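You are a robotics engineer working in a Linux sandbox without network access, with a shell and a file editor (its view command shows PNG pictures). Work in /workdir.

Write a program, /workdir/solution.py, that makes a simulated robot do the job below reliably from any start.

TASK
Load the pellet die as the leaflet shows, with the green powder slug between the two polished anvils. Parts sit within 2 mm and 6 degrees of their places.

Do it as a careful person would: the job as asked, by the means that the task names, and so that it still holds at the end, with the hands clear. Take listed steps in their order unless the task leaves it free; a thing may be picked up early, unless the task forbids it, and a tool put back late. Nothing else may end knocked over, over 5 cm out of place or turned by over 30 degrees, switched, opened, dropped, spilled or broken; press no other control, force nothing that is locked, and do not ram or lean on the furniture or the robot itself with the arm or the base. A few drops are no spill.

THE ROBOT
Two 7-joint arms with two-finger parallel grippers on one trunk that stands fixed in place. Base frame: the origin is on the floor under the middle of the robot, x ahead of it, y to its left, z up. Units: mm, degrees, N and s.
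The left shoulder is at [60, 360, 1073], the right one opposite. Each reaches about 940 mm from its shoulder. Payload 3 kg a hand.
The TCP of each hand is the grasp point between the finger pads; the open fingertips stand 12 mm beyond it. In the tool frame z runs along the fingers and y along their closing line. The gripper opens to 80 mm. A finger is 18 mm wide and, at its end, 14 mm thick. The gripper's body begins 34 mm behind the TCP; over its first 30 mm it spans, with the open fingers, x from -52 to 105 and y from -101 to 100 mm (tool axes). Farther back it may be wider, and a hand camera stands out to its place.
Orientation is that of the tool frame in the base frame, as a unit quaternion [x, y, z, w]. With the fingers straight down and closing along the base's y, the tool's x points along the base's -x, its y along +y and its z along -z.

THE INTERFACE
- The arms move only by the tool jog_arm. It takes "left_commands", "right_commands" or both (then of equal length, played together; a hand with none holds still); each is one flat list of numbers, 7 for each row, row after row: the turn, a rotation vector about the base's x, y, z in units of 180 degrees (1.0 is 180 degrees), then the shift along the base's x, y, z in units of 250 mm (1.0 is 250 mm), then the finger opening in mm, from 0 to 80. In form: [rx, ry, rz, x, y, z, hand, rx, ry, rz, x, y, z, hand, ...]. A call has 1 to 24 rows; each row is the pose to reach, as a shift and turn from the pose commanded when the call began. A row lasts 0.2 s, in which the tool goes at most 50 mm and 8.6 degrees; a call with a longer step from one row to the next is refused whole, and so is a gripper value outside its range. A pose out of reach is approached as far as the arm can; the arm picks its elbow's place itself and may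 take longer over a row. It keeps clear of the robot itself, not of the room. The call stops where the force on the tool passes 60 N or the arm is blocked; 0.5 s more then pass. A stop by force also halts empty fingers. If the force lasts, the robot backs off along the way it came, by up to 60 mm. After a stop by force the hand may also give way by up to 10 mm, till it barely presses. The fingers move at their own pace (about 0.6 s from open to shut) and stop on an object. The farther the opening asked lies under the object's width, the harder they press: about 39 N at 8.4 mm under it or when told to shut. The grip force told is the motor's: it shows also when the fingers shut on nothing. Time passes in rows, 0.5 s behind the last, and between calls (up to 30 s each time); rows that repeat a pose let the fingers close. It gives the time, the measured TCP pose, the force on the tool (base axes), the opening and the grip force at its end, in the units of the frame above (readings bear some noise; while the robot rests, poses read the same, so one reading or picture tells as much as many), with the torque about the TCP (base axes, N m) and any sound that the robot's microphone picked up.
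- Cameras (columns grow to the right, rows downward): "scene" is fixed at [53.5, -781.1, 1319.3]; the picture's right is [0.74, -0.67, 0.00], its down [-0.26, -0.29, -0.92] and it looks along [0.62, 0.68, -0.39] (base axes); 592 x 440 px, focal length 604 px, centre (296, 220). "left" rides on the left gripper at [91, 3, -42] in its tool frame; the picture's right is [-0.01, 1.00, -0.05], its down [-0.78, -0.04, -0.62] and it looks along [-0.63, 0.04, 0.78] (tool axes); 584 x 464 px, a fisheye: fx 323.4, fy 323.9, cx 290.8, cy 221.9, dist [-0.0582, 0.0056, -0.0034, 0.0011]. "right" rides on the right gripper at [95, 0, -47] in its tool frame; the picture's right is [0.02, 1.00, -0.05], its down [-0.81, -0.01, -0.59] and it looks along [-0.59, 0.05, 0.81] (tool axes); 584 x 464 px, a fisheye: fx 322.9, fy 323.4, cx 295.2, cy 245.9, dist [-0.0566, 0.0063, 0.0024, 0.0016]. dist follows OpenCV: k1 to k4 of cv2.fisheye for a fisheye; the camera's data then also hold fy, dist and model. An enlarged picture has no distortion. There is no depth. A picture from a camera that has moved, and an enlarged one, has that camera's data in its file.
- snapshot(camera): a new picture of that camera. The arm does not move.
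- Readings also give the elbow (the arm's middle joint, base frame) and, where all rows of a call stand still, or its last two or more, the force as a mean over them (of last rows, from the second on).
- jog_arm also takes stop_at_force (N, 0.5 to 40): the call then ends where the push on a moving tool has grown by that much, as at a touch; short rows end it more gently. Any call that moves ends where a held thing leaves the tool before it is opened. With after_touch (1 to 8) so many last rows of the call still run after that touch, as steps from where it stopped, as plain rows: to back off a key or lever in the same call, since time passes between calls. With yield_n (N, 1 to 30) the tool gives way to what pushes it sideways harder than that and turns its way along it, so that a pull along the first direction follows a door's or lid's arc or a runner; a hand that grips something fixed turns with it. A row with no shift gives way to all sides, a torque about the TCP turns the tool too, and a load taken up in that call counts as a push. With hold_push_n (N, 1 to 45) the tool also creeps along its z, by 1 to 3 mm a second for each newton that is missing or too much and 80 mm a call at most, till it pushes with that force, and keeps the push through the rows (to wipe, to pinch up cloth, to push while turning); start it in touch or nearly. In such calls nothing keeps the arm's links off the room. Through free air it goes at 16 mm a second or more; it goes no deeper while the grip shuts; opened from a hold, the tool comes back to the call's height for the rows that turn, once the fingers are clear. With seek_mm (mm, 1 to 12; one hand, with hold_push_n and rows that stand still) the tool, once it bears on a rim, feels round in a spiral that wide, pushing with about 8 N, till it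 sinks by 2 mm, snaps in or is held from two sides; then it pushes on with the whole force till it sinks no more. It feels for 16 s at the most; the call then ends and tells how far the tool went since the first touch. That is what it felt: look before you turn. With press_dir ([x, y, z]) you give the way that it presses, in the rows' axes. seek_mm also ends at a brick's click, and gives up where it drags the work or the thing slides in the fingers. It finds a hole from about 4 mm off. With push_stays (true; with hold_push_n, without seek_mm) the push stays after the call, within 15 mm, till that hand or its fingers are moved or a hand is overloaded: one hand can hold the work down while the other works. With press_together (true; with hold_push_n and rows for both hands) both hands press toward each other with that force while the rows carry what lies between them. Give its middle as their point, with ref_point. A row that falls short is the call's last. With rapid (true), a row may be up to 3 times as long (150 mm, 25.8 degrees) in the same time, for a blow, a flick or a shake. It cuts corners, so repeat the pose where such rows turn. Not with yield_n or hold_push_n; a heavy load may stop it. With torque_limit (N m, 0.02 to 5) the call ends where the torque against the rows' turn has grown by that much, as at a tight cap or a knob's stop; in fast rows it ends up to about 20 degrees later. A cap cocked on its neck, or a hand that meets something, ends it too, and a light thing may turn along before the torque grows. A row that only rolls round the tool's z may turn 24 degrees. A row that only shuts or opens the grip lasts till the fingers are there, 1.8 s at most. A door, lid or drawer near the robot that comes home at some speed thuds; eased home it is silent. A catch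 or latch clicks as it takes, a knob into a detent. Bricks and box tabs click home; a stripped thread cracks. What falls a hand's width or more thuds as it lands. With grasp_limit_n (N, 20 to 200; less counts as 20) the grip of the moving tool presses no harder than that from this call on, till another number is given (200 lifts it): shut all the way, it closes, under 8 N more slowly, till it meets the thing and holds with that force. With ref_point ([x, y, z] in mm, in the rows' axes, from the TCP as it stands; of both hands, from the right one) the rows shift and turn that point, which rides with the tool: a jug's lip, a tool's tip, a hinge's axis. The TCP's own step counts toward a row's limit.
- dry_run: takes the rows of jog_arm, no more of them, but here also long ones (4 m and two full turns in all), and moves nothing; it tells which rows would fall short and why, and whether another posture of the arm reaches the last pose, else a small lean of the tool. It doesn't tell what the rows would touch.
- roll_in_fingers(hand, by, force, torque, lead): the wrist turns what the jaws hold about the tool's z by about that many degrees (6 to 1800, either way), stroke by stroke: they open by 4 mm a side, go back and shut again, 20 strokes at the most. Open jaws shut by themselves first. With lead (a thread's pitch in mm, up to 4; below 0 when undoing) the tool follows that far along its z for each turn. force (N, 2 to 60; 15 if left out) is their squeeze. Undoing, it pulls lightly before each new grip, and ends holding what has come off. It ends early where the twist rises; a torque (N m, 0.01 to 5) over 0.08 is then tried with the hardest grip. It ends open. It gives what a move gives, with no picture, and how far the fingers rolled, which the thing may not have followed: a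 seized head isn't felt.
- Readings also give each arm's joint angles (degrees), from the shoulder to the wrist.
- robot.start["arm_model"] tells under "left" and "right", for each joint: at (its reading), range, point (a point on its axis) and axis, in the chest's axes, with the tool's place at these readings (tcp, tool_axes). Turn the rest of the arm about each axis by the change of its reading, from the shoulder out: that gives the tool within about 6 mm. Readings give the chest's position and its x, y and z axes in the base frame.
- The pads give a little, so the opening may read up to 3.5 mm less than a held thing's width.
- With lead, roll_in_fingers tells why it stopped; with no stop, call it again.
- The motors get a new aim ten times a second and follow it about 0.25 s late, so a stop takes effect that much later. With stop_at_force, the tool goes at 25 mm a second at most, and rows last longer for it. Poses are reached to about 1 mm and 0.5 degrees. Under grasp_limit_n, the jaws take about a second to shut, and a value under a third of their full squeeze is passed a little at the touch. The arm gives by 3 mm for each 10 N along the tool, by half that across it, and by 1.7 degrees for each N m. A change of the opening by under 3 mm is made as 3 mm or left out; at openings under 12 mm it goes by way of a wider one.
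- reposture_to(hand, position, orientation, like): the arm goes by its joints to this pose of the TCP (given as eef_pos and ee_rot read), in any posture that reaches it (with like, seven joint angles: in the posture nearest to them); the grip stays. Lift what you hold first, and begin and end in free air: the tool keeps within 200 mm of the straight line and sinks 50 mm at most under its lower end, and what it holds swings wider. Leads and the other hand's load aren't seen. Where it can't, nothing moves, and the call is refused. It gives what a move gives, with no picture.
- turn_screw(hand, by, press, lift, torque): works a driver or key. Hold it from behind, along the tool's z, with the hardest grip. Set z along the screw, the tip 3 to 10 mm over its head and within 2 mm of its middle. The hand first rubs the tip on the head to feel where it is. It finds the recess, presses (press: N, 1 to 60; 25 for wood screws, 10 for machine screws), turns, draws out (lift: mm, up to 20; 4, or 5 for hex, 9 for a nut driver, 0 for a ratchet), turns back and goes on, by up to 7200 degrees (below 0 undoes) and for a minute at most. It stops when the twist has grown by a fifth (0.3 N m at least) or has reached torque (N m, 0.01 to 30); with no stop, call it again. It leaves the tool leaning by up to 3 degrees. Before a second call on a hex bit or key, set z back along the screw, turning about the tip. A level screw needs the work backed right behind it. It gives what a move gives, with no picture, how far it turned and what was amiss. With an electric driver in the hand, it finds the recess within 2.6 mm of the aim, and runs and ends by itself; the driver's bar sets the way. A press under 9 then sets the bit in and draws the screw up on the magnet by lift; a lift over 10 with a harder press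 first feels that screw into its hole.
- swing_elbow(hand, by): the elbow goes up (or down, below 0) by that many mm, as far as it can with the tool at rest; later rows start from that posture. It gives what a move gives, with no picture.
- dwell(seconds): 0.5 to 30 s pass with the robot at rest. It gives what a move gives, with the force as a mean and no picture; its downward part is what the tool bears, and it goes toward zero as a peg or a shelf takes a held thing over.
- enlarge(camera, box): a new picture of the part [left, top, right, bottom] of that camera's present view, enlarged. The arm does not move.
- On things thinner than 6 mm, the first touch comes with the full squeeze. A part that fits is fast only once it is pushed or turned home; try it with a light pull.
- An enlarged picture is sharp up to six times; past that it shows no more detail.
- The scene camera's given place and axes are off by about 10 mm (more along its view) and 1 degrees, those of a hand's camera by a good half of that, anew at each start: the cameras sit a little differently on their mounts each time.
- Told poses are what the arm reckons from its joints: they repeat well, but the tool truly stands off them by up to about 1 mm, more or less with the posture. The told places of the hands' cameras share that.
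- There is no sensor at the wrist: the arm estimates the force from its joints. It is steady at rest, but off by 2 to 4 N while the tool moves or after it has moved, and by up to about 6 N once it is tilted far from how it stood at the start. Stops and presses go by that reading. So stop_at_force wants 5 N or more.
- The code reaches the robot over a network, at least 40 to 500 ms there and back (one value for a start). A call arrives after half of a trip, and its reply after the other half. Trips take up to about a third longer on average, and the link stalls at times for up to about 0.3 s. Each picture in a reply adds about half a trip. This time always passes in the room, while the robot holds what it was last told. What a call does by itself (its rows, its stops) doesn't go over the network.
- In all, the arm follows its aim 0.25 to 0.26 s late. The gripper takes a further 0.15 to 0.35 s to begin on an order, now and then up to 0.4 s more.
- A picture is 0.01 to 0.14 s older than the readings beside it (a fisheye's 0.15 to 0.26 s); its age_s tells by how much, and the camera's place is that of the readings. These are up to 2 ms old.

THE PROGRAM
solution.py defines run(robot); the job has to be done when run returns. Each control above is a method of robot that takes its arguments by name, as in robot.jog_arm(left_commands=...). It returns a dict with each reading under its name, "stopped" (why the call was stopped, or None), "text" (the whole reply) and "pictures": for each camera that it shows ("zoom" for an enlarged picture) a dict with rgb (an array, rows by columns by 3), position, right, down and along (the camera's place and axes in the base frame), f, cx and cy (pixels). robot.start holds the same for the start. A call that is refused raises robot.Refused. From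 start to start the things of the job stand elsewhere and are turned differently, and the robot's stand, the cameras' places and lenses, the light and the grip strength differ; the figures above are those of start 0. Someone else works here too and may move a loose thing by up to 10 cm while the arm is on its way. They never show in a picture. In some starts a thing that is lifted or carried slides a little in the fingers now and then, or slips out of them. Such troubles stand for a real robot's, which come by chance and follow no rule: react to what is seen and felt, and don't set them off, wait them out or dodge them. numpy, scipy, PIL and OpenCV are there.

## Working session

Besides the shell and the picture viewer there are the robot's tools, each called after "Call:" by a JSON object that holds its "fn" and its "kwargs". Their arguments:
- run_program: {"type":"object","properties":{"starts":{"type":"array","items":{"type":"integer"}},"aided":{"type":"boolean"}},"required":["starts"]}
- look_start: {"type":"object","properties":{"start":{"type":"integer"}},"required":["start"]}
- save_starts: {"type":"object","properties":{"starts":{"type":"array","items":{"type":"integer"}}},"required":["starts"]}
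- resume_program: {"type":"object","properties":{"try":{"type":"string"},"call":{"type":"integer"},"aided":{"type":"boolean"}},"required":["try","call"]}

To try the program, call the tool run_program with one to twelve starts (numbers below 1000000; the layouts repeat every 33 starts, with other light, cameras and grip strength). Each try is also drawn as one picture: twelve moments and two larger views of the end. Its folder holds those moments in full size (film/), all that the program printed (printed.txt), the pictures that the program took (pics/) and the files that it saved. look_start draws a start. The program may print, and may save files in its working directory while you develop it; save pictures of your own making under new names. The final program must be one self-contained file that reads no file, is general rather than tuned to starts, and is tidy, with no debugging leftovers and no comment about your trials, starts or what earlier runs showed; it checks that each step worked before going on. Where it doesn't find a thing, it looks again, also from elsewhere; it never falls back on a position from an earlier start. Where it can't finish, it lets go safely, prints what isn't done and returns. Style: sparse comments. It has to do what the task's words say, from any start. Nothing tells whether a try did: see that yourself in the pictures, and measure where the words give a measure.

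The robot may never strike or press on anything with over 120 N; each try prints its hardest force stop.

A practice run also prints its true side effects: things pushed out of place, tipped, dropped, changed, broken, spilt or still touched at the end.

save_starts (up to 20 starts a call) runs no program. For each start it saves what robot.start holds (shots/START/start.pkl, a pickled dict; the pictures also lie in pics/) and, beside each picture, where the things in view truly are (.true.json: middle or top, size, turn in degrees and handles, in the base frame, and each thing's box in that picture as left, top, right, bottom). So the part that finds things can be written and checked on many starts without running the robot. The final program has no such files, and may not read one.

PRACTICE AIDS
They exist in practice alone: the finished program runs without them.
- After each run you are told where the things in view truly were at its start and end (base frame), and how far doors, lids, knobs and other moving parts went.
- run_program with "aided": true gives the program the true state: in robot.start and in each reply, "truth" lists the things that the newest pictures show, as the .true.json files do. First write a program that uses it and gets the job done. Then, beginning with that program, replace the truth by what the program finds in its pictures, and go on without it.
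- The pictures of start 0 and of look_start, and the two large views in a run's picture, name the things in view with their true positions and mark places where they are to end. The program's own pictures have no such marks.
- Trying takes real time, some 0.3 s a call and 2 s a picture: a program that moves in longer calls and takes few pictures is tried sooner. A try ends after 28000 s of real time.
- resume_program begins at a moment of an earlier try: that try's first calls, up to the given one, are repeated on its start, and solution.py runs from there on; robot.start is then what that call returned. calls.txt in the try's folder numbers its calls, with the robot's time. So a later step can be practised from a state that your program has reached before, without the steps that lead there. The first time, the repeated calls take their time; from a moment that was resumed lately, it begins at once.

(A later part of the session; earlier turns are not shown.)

Call:
{"fn": "run_program", "kwargs": {"starts": [66,73,78,31,18,26,27,8], "aided": true}}

```text
start 66: the program ran to its end; ended at 572 s after 311 calls; force stops 0; side effects: none; picture: runs/048_start66/film.png
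truly, at the start (base frame, mm): die foot middle [674.0, -72.0, 864.0], turned -161.0 degrees; large seal ring middle [661.0, 263.0, 869.0], turned -4.0 degrees; polished anvil middle [629.0, 105.0, 866.0], turned -113.0 degrees; die barrel middle [762.0, 256.0, 881.0], turned 99.0 degrees; green powder slug middle [667.0, 59.0, 864.0], turned -169.0 degrees; polished anvil middle [728.0, 99.0, 866.0], turned -60.0 degrees; long plunger middle [716.0, 31.0, 882.0], turned -51.0 degrees; small seal ring middle [658.0, 180.0, 869.0], turned -7.0 degrees; die leaflet middle [686.0, -392.0, 982.0], turned -90.0 degrees; die parts board middle [700.0, 147.0, 860.0], turned -92.0 degrees; balance power switch middle [907.0, 251.0, 895.0], turned to -7.0 degrees (shut -7.0, open 7.0); balance tare button middle [909.0, 122.0, 896.0], slid to -0.0 (shut 0.0, open 3.0); chalk suspension tube middle [875.0, -228.0, 902.0], turned -90.0 degrees
truly, at the end (base frame, mm): die foot middle [674.0, -73.0, 864.0], turned -160.0 degrees; large seal ring middle [671.0, -65.0, 870.0], turned -3.0 degrees; die barrel middle [671.0, -65.0, 896.0], turned 89.0 degrees; long plunger middle [671.0, -65.0, 939.0], turned -52.0 degrees; small seal ring middle [671.0, -65.0, 921.0], turned -6.0 degrees; die leaflet middle [686.0, -392.0, 982.0], turned -90.0 degrees
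truly, parts that move: balance power switch turns from -7 (shut) to 7 (open) degrees: -7 at the start, -7 to -7 on the way, -7 at the end; balance tare button slides from 0 (shut) to 3 (open) mm: -0 at the start, -0 to -0 on the way, -0 at the end; hot plate stirrer heat dial turns from 0 (shut) to 240 (open) degrees: 200.2 at the start, 200.2 to 200.2 on the way, 200.2 at the end; hot plate stirrer power switch turns from -7 (shut) to 7 (open) degrees: -7 at the start, -7 to -7 on the way, -7 at the end; hot plate stirrer speed dial turns from 0 (shut) to 240 (open) degrees: 101.3 at the start, 101.3 to 101.3 on the way, 101.3 at the end; balance pan slides from -1 (shut) to 6 (open) mm: -0 at the start, -0 to -0 on the way, -0 at the end; main bench first top drawer slides from 0 (shut) to 370 (open) mm: 0 at the start, 0 to 0 on the way, 0 at the end
Trying again: the small ring slipped out of the fingers.
The die is loaded.

start 73: the program ran to its end; ended at 643 s after 451 calls; force stops 0; side effects: none; picture: runs/048_start73/film.png
truly, at the start (base frame, mm): die foot middle [740.0, -5.0, 874.0], turned 79.0 degrees; large seal ring middle [757.0, 339.0, 881.0], turned 168.0 degrees; polished anvil middle [723.0, 167.0, 878.0], turned -103.0 degrees; die barrel middle [829.0, 341.0, 893.0], turned -18.0 degrees; green powder slug middle [720.0, 93.0, 876.0], turned 24.0 degrees; polished anvil middle [809.0, 149.0, 878.0], turned -62.0 degrees; long plunger middle [807.0, 108.0, 894.0], turned 166.0 degrees; small seal ring middle [743.0, 255.0, 881.0], turned 171.0 degrees; die parts board middle [778.0, 217.0, 871.0], turned -99.0 degrees; die leaflet middle [820.0, -296.0, 992.0], turned -86.0 degrees; balance power switch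 middle [947.0, 358.0, 910.0], turned to -7.0 degrees (shut -7.0, open 7.0); balance tare button middle [964.0, 216.0, 911.0], slid to -0.0 (shut 0.0, open 3.0)
truly, at the end (base frame, mm): die foot middle [741.0, -3.0, 874.0], turned 76.0 degrees; large seal ring middle [749.0, -5.0, 880.0], turned 68.0 degrees; die barrel middle [749.0, -5.0, 905.0], turned -24.0 degrees; long plunger middle [750.0, -4.0, 949.0], turned 162.0 degrees; small seal ring middle [750.0, -4.0, 931.0], turned 155.0 degrees
truly, parts that move: balance power switch turns from -7 (shut) to 7 (open) degrees: -7 at the start, -7 to -7 on the way, -7 at the end; balance tare button slides from 0 (shut) to 3 (open) mm: -0 at the start, -0 to -0 on the way, -0 at the end; hot plate stirrer heat dial turns from 0 (shut) to 240 (open) degrees: 63.9 at the start, 63.9 to 63.9 on the way, 63.9 at the end; hot plate stirrer power switch turns from -7 (shut) to 7 (open) degrees: -7 at the start, -7 to -7 on the way, -7 at the end; balance pan slides from -1 (shut) to 6 (open) mm: 0 at the start, 0 to 0 on the way, 0 at the end; hot plate stirrer speed dial turns from 0 (shut) to 240 (open) degrees: 93.3 at the start, 93.3 to 93.3 on the way, 93.3 at the end; main bench first top drawer slides from 0 (shut) to 370 (open) mm: 0 at the start, 0 to 0 on the way, 0 at the end
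Trying again: the large ring slipped out of the fingers.
Trying again: the small ring slipped out of the fingers.
Trying again: the small ring slipped out of the fingers.
Trying again: the small ring slipped out of the fingers.
Trying again: the small ring slipped out of the fingers.
The die is loaded.

start 78: the program ran to its end; ended at 370 s after 268 calls; force stops 0; side effects: none; picture: runs/048_start78/film.png
truly, at the start (base frame, mm): die foot middle [739.0, -79.0, 864.0], turned -25.0 degrees; large seal ring middle [661.0, 260.0, 869.0], turned 172.0 degrees; polished anvil middle [729.0, 126.0, 866.0], turned 92.0 degrees; die barrel middle [744.0, 262.0, 882.0], turned -13.0 degrees; green powder slug middle [672.0, 119.0, 865.0], turned -49.0 degrees; polished anvil middle [677.0, 9.0, 866.0], turned -115.0 degrees; long plunger middle [776.0, 27.0, 883.0], turned 151.0 degrees; small seal ring middle [672.0, 178.0, 869.0], turned -169.0 degrees; die leaflet middle [756.0, -361.0, 982.0], turned -88.0 degrees; die parts board middle [712.0, 152.0, 860.0], turned -83.0 degrees; chalk suspension tube middle [918.0, -201.0, 900.0], turned -85.0 degrees; chalk suspension tube middle [924.0, -274.0, 900.0], turned -85.0 degrees; hot plate stirrer speed dial middle [927.0, -91.0, 904.0], turned to 70.2 degrees (shut 0.0, open 240.0); settled oxide tube middle [931.0, -348.0, 900.0], turned -85.0 degrees; yellow tube rack middle [926.0, -292.0, 873.0], turned -85.0 degrees; hot plate stirrer power switch middle [924.0, -42.0, 896.0], turned to -7.0 degrees (shut -7.0, open 7.0)
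truly, at the end (base frame, mm): die foot middle [739.0, -79.0, 864.0], turned -25.0 degrees; large seal ring middle [735.0, -86.0, 871.0], turned 85.0 degrees; die barrel middle [735.0, -86.0, 897.0], turned -47.0 degrees; long plunger middle [734.0, -86.0, 941.0], turned 135.0 degrees; small seal ring middle [734.0, -86.0, 922.0], turned -170.0 degrees
truly, parts that move: hot plate stirrer speed dial turns from 0 (shut) to 240 (open) degrees: 70.2 at the start, 70.2 to 70.2 on the way, 70.2 at the end; hot plate stirrer power switch turns from -7 (shut) to 7 (open) degrees: -7 at the start, -7 to -7 on the way, -7 at the end; balance power switch turns from -7 (shut) to 7 (open) degrees: -7 at the start, -7 to -7 on the way, -7 at the end; balance tare button slides from 0 (shut) to 3 (open) mm: -0 at the start, -0 to -0 on the way, -0 at the end; hot plate stirrer heat dial turns from 0 (shut) to 240 (open) degrees: 180.1 at the start, 180.1 to 180.1 on the way, 180.1 at the end; balance pan slides from -1 (shut) to 6 (open) mm: 0 at the start, 0 to 0 on the way, 0 at the end; main bench first top drawer slides from 0 (shut) to 370 (open) mm: 0 at the start, 0 to 0 on the way, 0 at the end
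Trying again: the anvil is not where it was seen.
The die is loaded.

start 31: the program ran to its end; ended at 832 s after 507 calls; force stops 0; side effects: none; picture: runs/048_start31/film.png
truly, at the start (base frame, mm): die foot middle [756.0, 3.0, 872.0], turned -108.0 degrees; large seal ring middle [729.0, 350.0, 876.0], turned 10.0 degrees; polished anvil middle [725.0, 194.0, 874.0], turned -83.0 degrees; die barrel middle [804.0, 352.0, 890.0], turned 52.0 degrees; green powder slug middle [825.0, 202.0, 872.0], turned 176.0 degrees; polished anvil middle [756.0, 118.0, 874.0], turned -90.0 degrees; long plunger middle [831.0, 138.0, 891.0], turned 163.0 degrees; small seal ring middle [742.0, 265.0, 876.0], turned -171.0 degrees; die leaflet middle [831.0, -283.0, 989.0], turned -87.0 degrees; die parts board middle [788.0, 239.0, 867.0], turned -81.0 degrees
truly, at the end (base frame, mm): die foot middle [757.0, 3.0, 872.0], turned -108.0 degrees; large seal ring middle [749.0, 6.0, 879.0], turned -25.0 degrees; polished anvil middle [749.0, 5.0, 918.0], turned -91.0 degrees; die barrel middle [749.0, 5.0, 905.0], turned 49.0 degrees; long plunger middle [794.0, 32.0, 867.0], turned -171.0 degrees; small seal ring middle [744.0, 272.0, 876.0], turned -173.0 degrees
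truly, parts that move: balance tare button slides from 0 (shut) to 3 (open) mm: -0 at the start, -0 to -0 on the way, -0 at the end; hot plate stirrer heat dial turns from 0 (shut) to 240 (open) degrees: 193.4 at the start, 193.4 to 193.4 on the way, 193.4 at the end; balance power switch turns from -7 (shut) to 7 (open) degrees: -7 at the start, -7 to -7 on the way, -7 at the end; hot plate stirrer power switch turns from -7 (shut) to 7 (open) degrees: -7 at the start, -7 to -7 on the way, -7 at the end; balance pan slides from -1 (shut) to 6 (open) mm: 0 at the start, 0 to 0 on the way, 0 at the end; hot plate stirrer speed dial turns from 0 (shut) to 240 (open) degrees: 237 at the start, 237 to 237 on the way, 237 at the end; main bench first top drawer slides from 0 (shut) to 370 (open) mm: 0 at the start, 0 to 0 on the way, 0 at the end
Trying again: the plunger slipped out of the fingers.
Trying again: the plunger is not where it was seen.
Trying again: the plunger is out of reach.
Trying again: the plunger or the die was not found.
Trying again: the plunger is not where it was seen.
Trying again: the plunger is out of reach.
Trying again: the plunger is not where it was seen.
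Trying again: the plunger or the die was not found.
Trying again: the plunger is out of reach.
Trying again: the plunger is out of reach.
Trying again: the plunger is out of reach.
Trying again: the plunger is out of reach.
Trying again: the plunger is out of reach.
Trying again: the plunger is out of reach.
Trying again: the plunger is out of reach.
Trying again: the plunger or the die was not found.
Trying again: the plunger is out of reach.
Trying again: the plunger is out of reach.
Trying again: the plunger is out of reach.
Trying again: the plunger or the die was not found.
Trying again: the plunger is out of reach.
Trying again: the plunger is out of reach.
Trying again: the plunger is out of reach.
Trying again: the plunger or the die was not found.
Not put in: plunger, small ring.

start 18: the program ran to its end; ended at 359 s after 253 calls; force stops 0; side effects: none; picture: runs/048_start18/film.png
truly, at the start (base frame, mm): die foot middle [690.0, -279.0, 860.0], turned 95.0 degrees; large seal ring middle [742.0, 76.0, 865.0], turned 5.0 degrees; polished anvil middle [695.0, -79.0, 863.0], turned 147.0 degrees; die barrel middle [832.0, 60.0, 877.0], turned -151.0 degrees; green powder slug middle [794.0, -93.0, 861.0], turned -172.0 degrees; polished anvil middle [701.0, -154.0, 863.0], turned 153.0 degrees; long plunger middle [758.0, -142.0, 878.0], turned -23.0 degrees; small seal ring middle [724.0, 1.0, 865.0], turned 167.0 degrees; die parts board middle [756.0, -37.0, 856.0], turned -103.0 degrees; die leaflet middle [723.0, -572.0, 978.0], turned -99.0 degrees; balance tare button middle [988.0, -64.0, 891.0], slid to -0.0 (shut 0.0, open 3.0); balance power switch middle [1033.0, 54.0, 890.0], turned to -7.0 degrees (shut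 -7.0, open 7.0); glass rod middle [868.0, -234.0, 849.0], turned -107.0 degrees
truly, at the end (base frame, mm): die foot middle [690.0, -279.0, 860.0], turned 95.0 degrees; large seal ring middle [698.0, -279.0, 866.0], turned 39.0 degrees; polished anvil middle [698.0, -279.0, 903.0], turned 153.0 degrees; die barrel middle [698.0, -279.0, 891.0], turned 180.0 degrees; green powder slug middle [698.0, -279.0, 890.0], turned 155.0 degrees; polished anvil middle [698.0, -279.0, 877.0], turned 133.0 degrees; long plunger middle [698.0, -279.0, 933.0], turned -25.0 degrees; small seal ring middle [698.0, -279.0, 915.0], turned 170.0 degrees
truly, parts that move: balance tare button slides from 0 (shut) to 3 (open) mm: -0 at the start, -0 to -0 on the way, -0 at the end; balance power switch turns from -7 (shut) to 7 (open) degrees: -7 at the start, -7 to -7 on the way, -7 at the end; hot plate stirrer heat dial turns from 0 (shut) to 240 (open) degrees: 234.7 at the start, 234.7 to 234.7 on the way, 234.7 at the end; hot plate stirrer power switch turns from -7 (shut) to 7 (open) degrees: -7 at the start, -7 to -7 on the way, -7 at the end; balance pan slides from -1 (shut) to 6 (open) mm: -0 at the start, -0 to -0 on the way, -0 at the end; hot plate stirrer speed dial turns from 0 (shut) to 240 (open) degrees: 214.6 at the start, 214.6 to 214.6 on the way, 214.6 at the end; main bench first top drawer slides from 0 (shut) to 370 (open) mm: 0 at the start, 0 to 0 on the way, 0 at the end
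The die is loaded.

start 26: the program ran to its end; ended at 530 s after 359 calls; force stops 0; side effects: none; picture: runs/048_start26/film.png
truly, at the start (base frame, mm): die foot middle [791.0, -34.0, 863.0], turned -118.0 degrees; large seal ring middle [752.0, 314.0, 867.0], turned 13.0 degrees; polished anvil middle [764.0, 180.0, 865.0], turned -47.0 degrees; die barrel middle [823.0, 343.0, 881.0], turned -72.0 degrees; green powder slug middle [788.0, 109.0, 863.0], turned -100.0 degrees; polished anvil middle [836.0, 166.0, 865.0], turned 26.0 degrees; long plunger middle [880.0, 121.0, 882.0], turned 61.0 degrees; small seal ring middle [763.0, 232.0, 867.0], turned -172.0 degrees; die leaflet middle [853.0, -326.0, 980.0], turned -87.0 degrees; die parts board middle [810.0, 208.0, 858.0], turned -82.0 degrees
truly, at the end (base frame, mm): die foot middle [783.0, -32.0, 863.0], turned -117.0 degrees; large seal ring middle [775.0, -27.0, 869.0], turned -61.0 degrees; die barrel middle [776.0, -27.0, 896.0], turned -148.0 degrees; long plunger middle [775.0, -28.0, 941.0], turned 64.0 degrees; small seal ring middle [775.0, -27.0, 922.0], turned 177.0 degrees
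truly, parts that move: balance tare button slides from 0 (shut) to 3 (open) mm: -0 at the start, -0 to -0 on the way, -0 at the end; balance power switch turns from -7 (shut) to 7 (open) degrees: -7 at the start, -7 to -7 on the way, -7 at the end; hot plate stirrer heat dial turns from 0 (shut) to 240 (open) degrees: 54.3 at the start, 54.3 to 54.3 on the way, 54.3 at the end; hot plate stirrer power switch turns from -7 (shut) to 7 (open) degrees: -7 at the start, -7 to -7 on the way, -7 at the end; balance pan slides from -1 (shut) to 6 (open) mm: 0 at the start, 0 to 0 on the way, 0 at the end; hot plate stirrer speed dial turns from 0 (shut) to 240 (open) degrees: 70.3 at the start, 70.3 to 70.3 on the way, 70.3 at the end; main bench first top drawer slides from 0 (shut) to 370 (open) mm: 0 at the start, 0 to 0 on the way, 0 at the end
Trying again: the large ring would not go in.
Trying again: the small ring slipped out of the fingers.
The die is loaded.

start 27: the program ran to its end; ended at 473 s after 300 calls; force stops 0; side effects: none; picture: runs/048_start27/film.png
truly, at the start (base frame, mm): die foot middle [707.0, -104.0, 871.0], turned 115.0 degrees; large seal ring middle [726.0, 236.0, 877.0], turned -22.0 degrees; polished anvil middle [724.0, 111.0, 874.0], turned -153.0 degrees; die barrel middle [809.0, 249.0, 890.0], turned 25.0 degrees; green powder slug middle [802.0, 79.0, 872.0], turned 43.0 degrees; polished anvil middle [708.0, 55.0, 874.0], turned -126.0 degrees; long plunger middle [813.0, 27.0, 891.0], turned -77.0 degrees; small seal ring middle [723.0, 164.0, 877.0], turned 163.0 degrees; die parts board middle [764.0, 134.0, 867.0], turned -93.0 degrees; die leaflet middle [749.0, -386.0, 988.0], turned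 -94.0 degrees
truly, at the end (base frame, mm): die foot middle [709.0, -104.0, 871.0], turned 113.0 degrees; large seal ring middle [717.0, -101.0, 878.0], turned -113.0 degrees; die barrel middle [717.0, -101.0, 905.0], turned 20.0 degrees; polished anvil middle [718.0, -100.0, 917.0], turned -128.0 degrees; long plunger middle [717.0, -100.0, 950.0], turned -99.0 degrees; small seal ring middle [717.0, -100.0, 931.0], turned 149.0 degrees
truly, parts that move: balance tare button slides from 0 (shut) to 3 (open) mm: -0 at the start, -0 to -0 on the way, -0 at the end; balance power switch turns from -7 (shut) to 7 (open) degrees: -7 at the start, -7 to -7 on the way, -7 at the end; hot plate stirrer heat dial turns from 0 (shut) to 240 (open) degrees: 54.2 at the start, 54.2 to 54.2 on the way, 54.2 at the end; hot plate stirrer power switch turns from -7 (shut) to 7 (open) degrees: -7 at the start, -7 to -7 on the way, -7 at the end; balance pan slides from -1 (shut) to 6 (open) mm: 0 at the start, 0 to 0 on the way, 0 at the end; hot plate stirrer speed dial turns from 0 (shut) to 240 (open) degrees: 206.4 at the start, 206.4 to 206.4 on the way, 206.4 at the end; main bench first top drawer slides from 0 (shut) to 370 (open) mm: 0 at the start, 0 to 0 on the way, 0 at the end
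Trying again: the large ring is not where it was seen.
The die is loaded.

start 8: the program ran to its end; ended at 588 s after 355 calls; force stops 0; side effects: none; picture: runs/048_start8/film.png
truly, at the start (base frame, mm): die foot middle [743.0, -14.0, 875.0], turned -11.0 degrees; large seal ring middle [701.0, 340.0, 877.0], turned 0.0 degrees; polished anvil middle [714.0, 177.0, 876.0], turned 116.0 degrees; die barrel middle [800.0, 343.0, 893.0], turned -125.0 degrees; green powder slug middle [708.0, 131.0, 874.0], turned 29.0 degrees; polished anvil middle [767.0, 194.0, 876.0], turned -21.0 degrees; long plunger middle [769.0, 127.0, 894.0], turned 92.0 degrees; small seal ring middle [701.0, 261.0, 877.0], turned -165.0 degrees; die leaflet middle [773.0, -303.0, 990.0], turned -85.0 degrees; die parts board middle [745.0, 230.0, 868.0], turned -89.0 degrees; chalk suspension tube middle [946.0, -142.0, 908.0], turned -88.0 degrees; chalk suspension tube middle [948.0, -215.0, 908.0], turned -88.0 degrees
truly, at the end (base frame, mm): die foot middle [743.0, -14.0, 875.0], turned -11.0 degrees; large seal ring middle [741.0, -23.0, 882.0], turned -137.0 degrees; die barrel middle [742.0, -24.0, 911.0], turned -153.0 degrees; long plunger middle [742.0, -23.0, 960.0], turned 88.0 degrees; small seal ring middle [742.0, -23.0, 939.0], turned -163.0 degrees
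truly, parts that move: balance tare button slides from 0 (shut) to 3 (open) mm: -0 at the start, -0 to -0 on the way, -0 at the end; balance power switch turns from -7 (shut) to 7 (open) degrees: -7 at the start, -7 to -7 on the way, -7 at the end; hot plate stirrer heat dial turns from 0 (shut) to 240 (open) degrees: 158.3 at the start, 158.3 to 158.3 on the way, 158.3 at the end; hot plate stirrer power switch turns from -7 (shut) to 7 (open) degrees: -7 at the start, -7 to -7 on the way, -7 at the end; hot plate stirrer speed dial turns from 0 (shut) to 240 (open) degrees: 127 at the start, 127 to 127 on the way, 127 at the end; balance pan slides from -1 (shut) to 6 (open) mm: -0 at the start, -0 to -0 on the way, -0 at the end; main bench first top drawer slides from 0 (shut) to 370 (open) mm: 0 at the start, 0 to 0 on the way, 0 at the end
The die is loaded.
```

```bash
cd /workdir && python3 dev/sum.py 48; grep -n "plunger" runs/048_start31/out.txt | grep -v weigh | head -20; grep -n -B12 -A6 "plunger slipped" runs/048_start31/out.txt | cut -c1-260
```

```text
== 048_start18 359 #60 cpu 26.01 | The die is loaded.
    T la/l0/6> [#16 STOP the force on the tool changed ] la/r0/1 an/r0/0 ba/r25/5 sl/r0/4 an/r-8/1 pl/r0/0 sm/r0/0.^
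== 048_start26 530 #81 cpu 32.01 | The die is loaded.
    T T la/l0/9> la/l10/3 [#30 SETBA the large ring would not go in] la/l10/4 {#38 load 0.84 -2.2 -0.8 -2.0} {#39 load 0.81 -2.4 -0.7 -2.5} an/l10/1 ba/l10/1 sl/l10/1 an/l10/1 pl/l18/3 sm/l10/3..:..^ [#75 SETBA the small ring slipped out of the fingers] sm/l10/3..^
== 048_start27 473 #69 cpu 32.00 | The die is loaded.
    T la/l0/6> [#16 STOP the force on the tool changed ] la/l0/0 {#20 inspect 0.52 -0.2 -1.3 -1.4} [#20 SETBA the large ring is not where it was seen] la/l0/6> la/l0/1 an/l-8/1 [#38 SEEK [1.7 0.1 1.6 -0.6 0.4 -0.2] [-5.80 -0.200 7.6] ba/l-8/1 sl/l-8/1 [#50 SEEK [-0.7 0.3 -1.7 -1.4 -0.2 -0.0] [0.100 -3.50 6] an/r0/1 pl/r18/3 sm/l10/4:.^
== 048_start31 832 #140 cpu 82.01 | Not put in: plunger, small ring.
    T T la/l0/5> la/l0/0 an/l0/0 ba/l0/0 sl/l-8/2 an/l0/0 pl/l-8/1 {#57 load 0.12 -1.2 37.9 71.2} [#57 SETBA the plunger slipped out of the fingers] pl/l-8/7 {#60 inspect 0.32 -52.9 -117.8 12.6} [#60 SETBA the plunger is not where it was seen] [#63 SETBA the plunger is out of reach] {#69 seated 0.18 -45.3 -25.3 83.0} {#70 seated 0.16 -46.2 -24.6 81.9} [#70 SETBA the plunger or the die was not found] pl/l0/0 {#73 inspect 0.09 -139.2 230.5 11.7} [#73 SETBA the plunger is not where it was seen] [#76 SETBA the plunger is out of reach] pl/l0/4 {#79 inspect 0.15 -12.3 16.8 13.4} [#79 SETBA the plunger is not where it was seen] {#85 seated 0.14 -47.5 -23.5 83.2} {#86 seated 0.16 -47.9 -28.1 82.3} [#86
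== 048_start66 572 #73 cpu 28.79 | The die is loaded.
    T T T la/l0/5> la/l0/0 an/l0/0 ba/l0/0 sl/l0/0 [#49 SEEK [-1.0 -1.1 -1.4 0.9 -0.1 0.1] [4.00 1.400 7.1] an/l0/0 pl/l0/0 sm/l0/0...^ [#67 SETBA the small ring slipped out of the fingers] sm/l0/0.^
== 048_start73 643 #100 cpu 42.29 | The die is loaded.
    T T T T T T la/l0/5> [#36 SETBA the large ring slipped out of the fingers] la/l0/1 an/l0/0 ba/l-8/1 sl/l0/0 [#60 SEEK [1.8 1.5 -1.9 -0.5 -0.2 -0.1] [-2.70 0.200 6.] {#61 seated 0.67 -0.8 -0.1 -2.0} an/l-8/1 pl/l-8/1 sm/l0/1...^ [#78 SETBA the small ring slipped out of the fingers] sm/l0/1.^ {#82 load 0.89 3.4 -0.3 5.4} [#83 SETBA the small ring slipped out of the fingers] sm/l0/1...^ [#88 SETBA the small ring slipped out of the fingers] sm/l-8/5...^ {#92 load 0.53 -0.2 0.7 2.4} [#92 SETBA the small ring slipped out of the fingers] sm/l-8/4.^ {#96 load 0.87 2.1 -1.5 -0.7} {#97 load 0.85 2.6 -1.8 -1.6} {#98 seated 0.23 -0.6 1.5 -38.7} [#98 ASKEW [0.1 0.1 107.5 -25.7 -21.0] 0.928 ERR[0.5 -0.] 
== 048_start78 370 #67 cpu 26.40 | The die is loaded.
    T T la/l0/7> la/l0/2 an/l-8/1 ba/l-8/1 sl/l-8/1 {#45 die 0.89 -0.8 -0.3 2.1} {#46 die 0.89 -1.1 -0.1 2.3} an/l-8/1 {#49 inspect 0.19 -45.1 -73.8 3.0} [#49 SETBA the anvil is not where it was seen] U an/l-8/1 {#54 die 0.89 -0.8 0.3 2.2} {#55 die 0.89 -0.8 0.1 2.3} pl/l-8/1 {#60 die 0.90 -1.1 0.1 2.3} {#61 die 0.92 -0.8 -0.0 2.2} sm/l-8/4.^ {#66 die 0.92 -1.1 0.3 2.4} {#67 die 0.91 -0.9 0.2 2.3}
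== 048_start8 588 #80 cpu 29.78 | The die is loaded.
    T T T T T T la/l0/6> la/l0/1 an/l0/1 ba/l-8/1 sl/l-8/1 an/l0/1 pl/l-8/1 sm/l0/1...:....:..^
36:60 #11 find plunger [73.7 29.3 27.3 22.1] ERR[0.4 0.0 0.1]
201:373 #54 PLAN plunger 0.691 left [831.4 140.0 866.2 0.0 0.0] lean -8 yaws 176.4 173.1 0 None
203:378 #55 inspect plunger [830.9 140.5 865.7 0.0 -0.0] share 0.935 moved [-0.6 0.4 -0.5] ERR[-0.1 0.5 -0.4]
205:387 #56 load plunger share 0.957 True moved [0.4 -0.0 0.1 -0.1 -0.0] 19.20 27.30 ERR[-0.0 -0.1 -0.5]
208:389 #57 load plunger share 0.120 False moved [4.1 -0.2 2.3 0.1 1.1] 13.50 0.100 ERR[-1.2 37.9 71.2] tilt 90
209:389 #57 SETBACK the plunger slipped out of the fingers
215:399 #59 find plunger [19.5 19.1 14.9 14.8] ERR[73.1 108.5 26.1] tilt 90
216:399 #59 find plunger [37.1 24.1 19.9 18.5] ERR[-62.1 -111.7 16.1] tilt 90
217:399 #59 PLAN plunger 7.05 left [731.9 -79.7 856.2 0.0 0.0] lean -8 yaws 175.1 173.1 0 None
219:406 #60 inspect plunger [741.1 -85.8 854.8 -0.0 0.0] share 0.322 moved [9.2 -6.1 -1.5] ERR[-52.9 -117.8 12.6] tilt 90
220:406 #60 SETBACK the plunger is not where it was seen
226:416 #62 find plunger [19.5 14.2 12.5 11.0] ERR[75.2 107.7 24.1] tilt 90
227:416 #62 find plunger [26.7 23.2 20.5 14.6] ERR[-15.3 16.7 13.1] tilt 90
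231:421 #63 find plunger [16.0 15.2 14.5 14.1] ERR[86.8 99.6 14.1] tilt 90
232:421 #63 find plunger [39.7 39.2 27.6 16.9] ERR[-59.0 -127.6 16.1] tilt 90
233:421 #63 SETBACK the plunger is out of reach
240:430 #65 find plunger [21.4 20.5 20.4 17.2] ERR[82.8 72.1 22.1] tilt 90
241:430 #65 find plunger [29.7 26.7 26.2 23.8] ERR[172.6 -78.9 12.1] tilt 90
245:435 #66 find plunger [18.0 17.6 17.6 14.0] ERR[90.5 70.7 15.1] tilt 90
246:435 #66 find plunger [27.6 23.2 22.9 19.9] ERR[140.1 -70.4 15.1] tilt 90
197-373 #54 board [788.2 245.5 866.2] 97.50 [322.3 156.7] 0.950 [[789.0 245.0 867.0] -83.00 [324.0 156.0] 0]
198-373 #54 weigh die 0.578 ERR[-0.5 1.0 0.4]
199-373 #54 weigh small ring 0.743 ERR[-0.5 -0.5 -0.3] yaw -173
200-373 #54 weigh plunger 0.726 ERR[0.4 0.0 -0.9]
201-373 #54 PLAN plunger 0.691 left [831.4 140.0 866.2 0.0 0.0] lean -8 yaws 176.4 173.1 0 None
202-373 #54 route [743.5 309.4 1071.2 188.7 0.0 0.0] [831.2 140.1 951.0 176.4 -8.0 0.0] gap 20.99 7 [796.7 206.7 951.0] 1071.2 1071.2 0 [7.2 24.7 -3.7 84.4 1.5 70.7 12.1]
203-378 #55 inspect plunger [830.9 140.5 865.7 0.0 -0.0] share 0.935 moved [-0.6 0.4 -0.5] ERR[-0.1 0.5 -0.4]
204-385 #55 gripped 19.20 27.30 19.78
205-387 #56 load plunger share 0.957 True moved [0.4 -0.0 0.1 -0.1 -0.0] 19.20 27.30 ERR[-0.0 -0.1 -0.5]
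206-387 #56 route [830.6 140.5 926.6 176.4 -8.0 0.0] [748.3 6.7 999.8 173.1 -8.0 0.0] gap 13.79 7 [787.6 70.6 999.8] 926.6 999.8 0 [16.0 52.7 0.3 61.1 -2.3 58.4 13.7]
207-389 #56 STOP stopped in row 5 (left hand): the held thing left the tool; the comman [788.1 70.3 954.5 173.1 -7.9 0.2] aim [748.3 6.7 999.8 173.1 -8.0 0.0] [1.100 -1.400 0.000] 13.50 0.100 [21.1 46.2 1.4 68.4 -3.5 57.7 16.8]
208-389 #57 load plunger share 0.120 False moved [4.1 -0.2 2.3 0.1 1.1] 13.50 0.100 ERR[-1.2 37.9 71.2] tilt 90
209:389 #57 SETBACK the plunger slipped out of the fingers
210-392 #57 route [788.1 70.3 994.5 173.1 -7.9 0.2] [762.3 177.2 1071.2 178.3 0.0 0.0] gap 51.46 7 [779.9 104.3 1071.2] 994.5 1071.2 0 [21.1 44.2 1.5 65.8 -3.3 62.3 16.5]
211-395 #58 route [762.3 177.2 1071.2 178.3 0.0 0.0] [744.4 309.6 1071.2 188.7 0.0 0.0] gap 99.00 7 [754.5 235.3 1071.2] 1071.2 1071.2 0 [14.4 34.1 0.4 69.6 -0.5 76.4 13.1]
212-399 #59 board [788.6 244.9 866.2] 97.50 [323.1 157.2] 0.974 [[789.0 245.0 867.0] -83.00 [324.0 156.0] 0]
213-399 #59 weigh die 0.567 ERR[-0.5 1.0 1.4]
214-399 #59 weigh small ring 0.734 ERR[-0.5 -0.5 -0.3] yaw -173
215-399 #59 find plunger [19.5 19.1 14.9 14.8] ERR[73.1 108.5 26.1] tilt 90
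```

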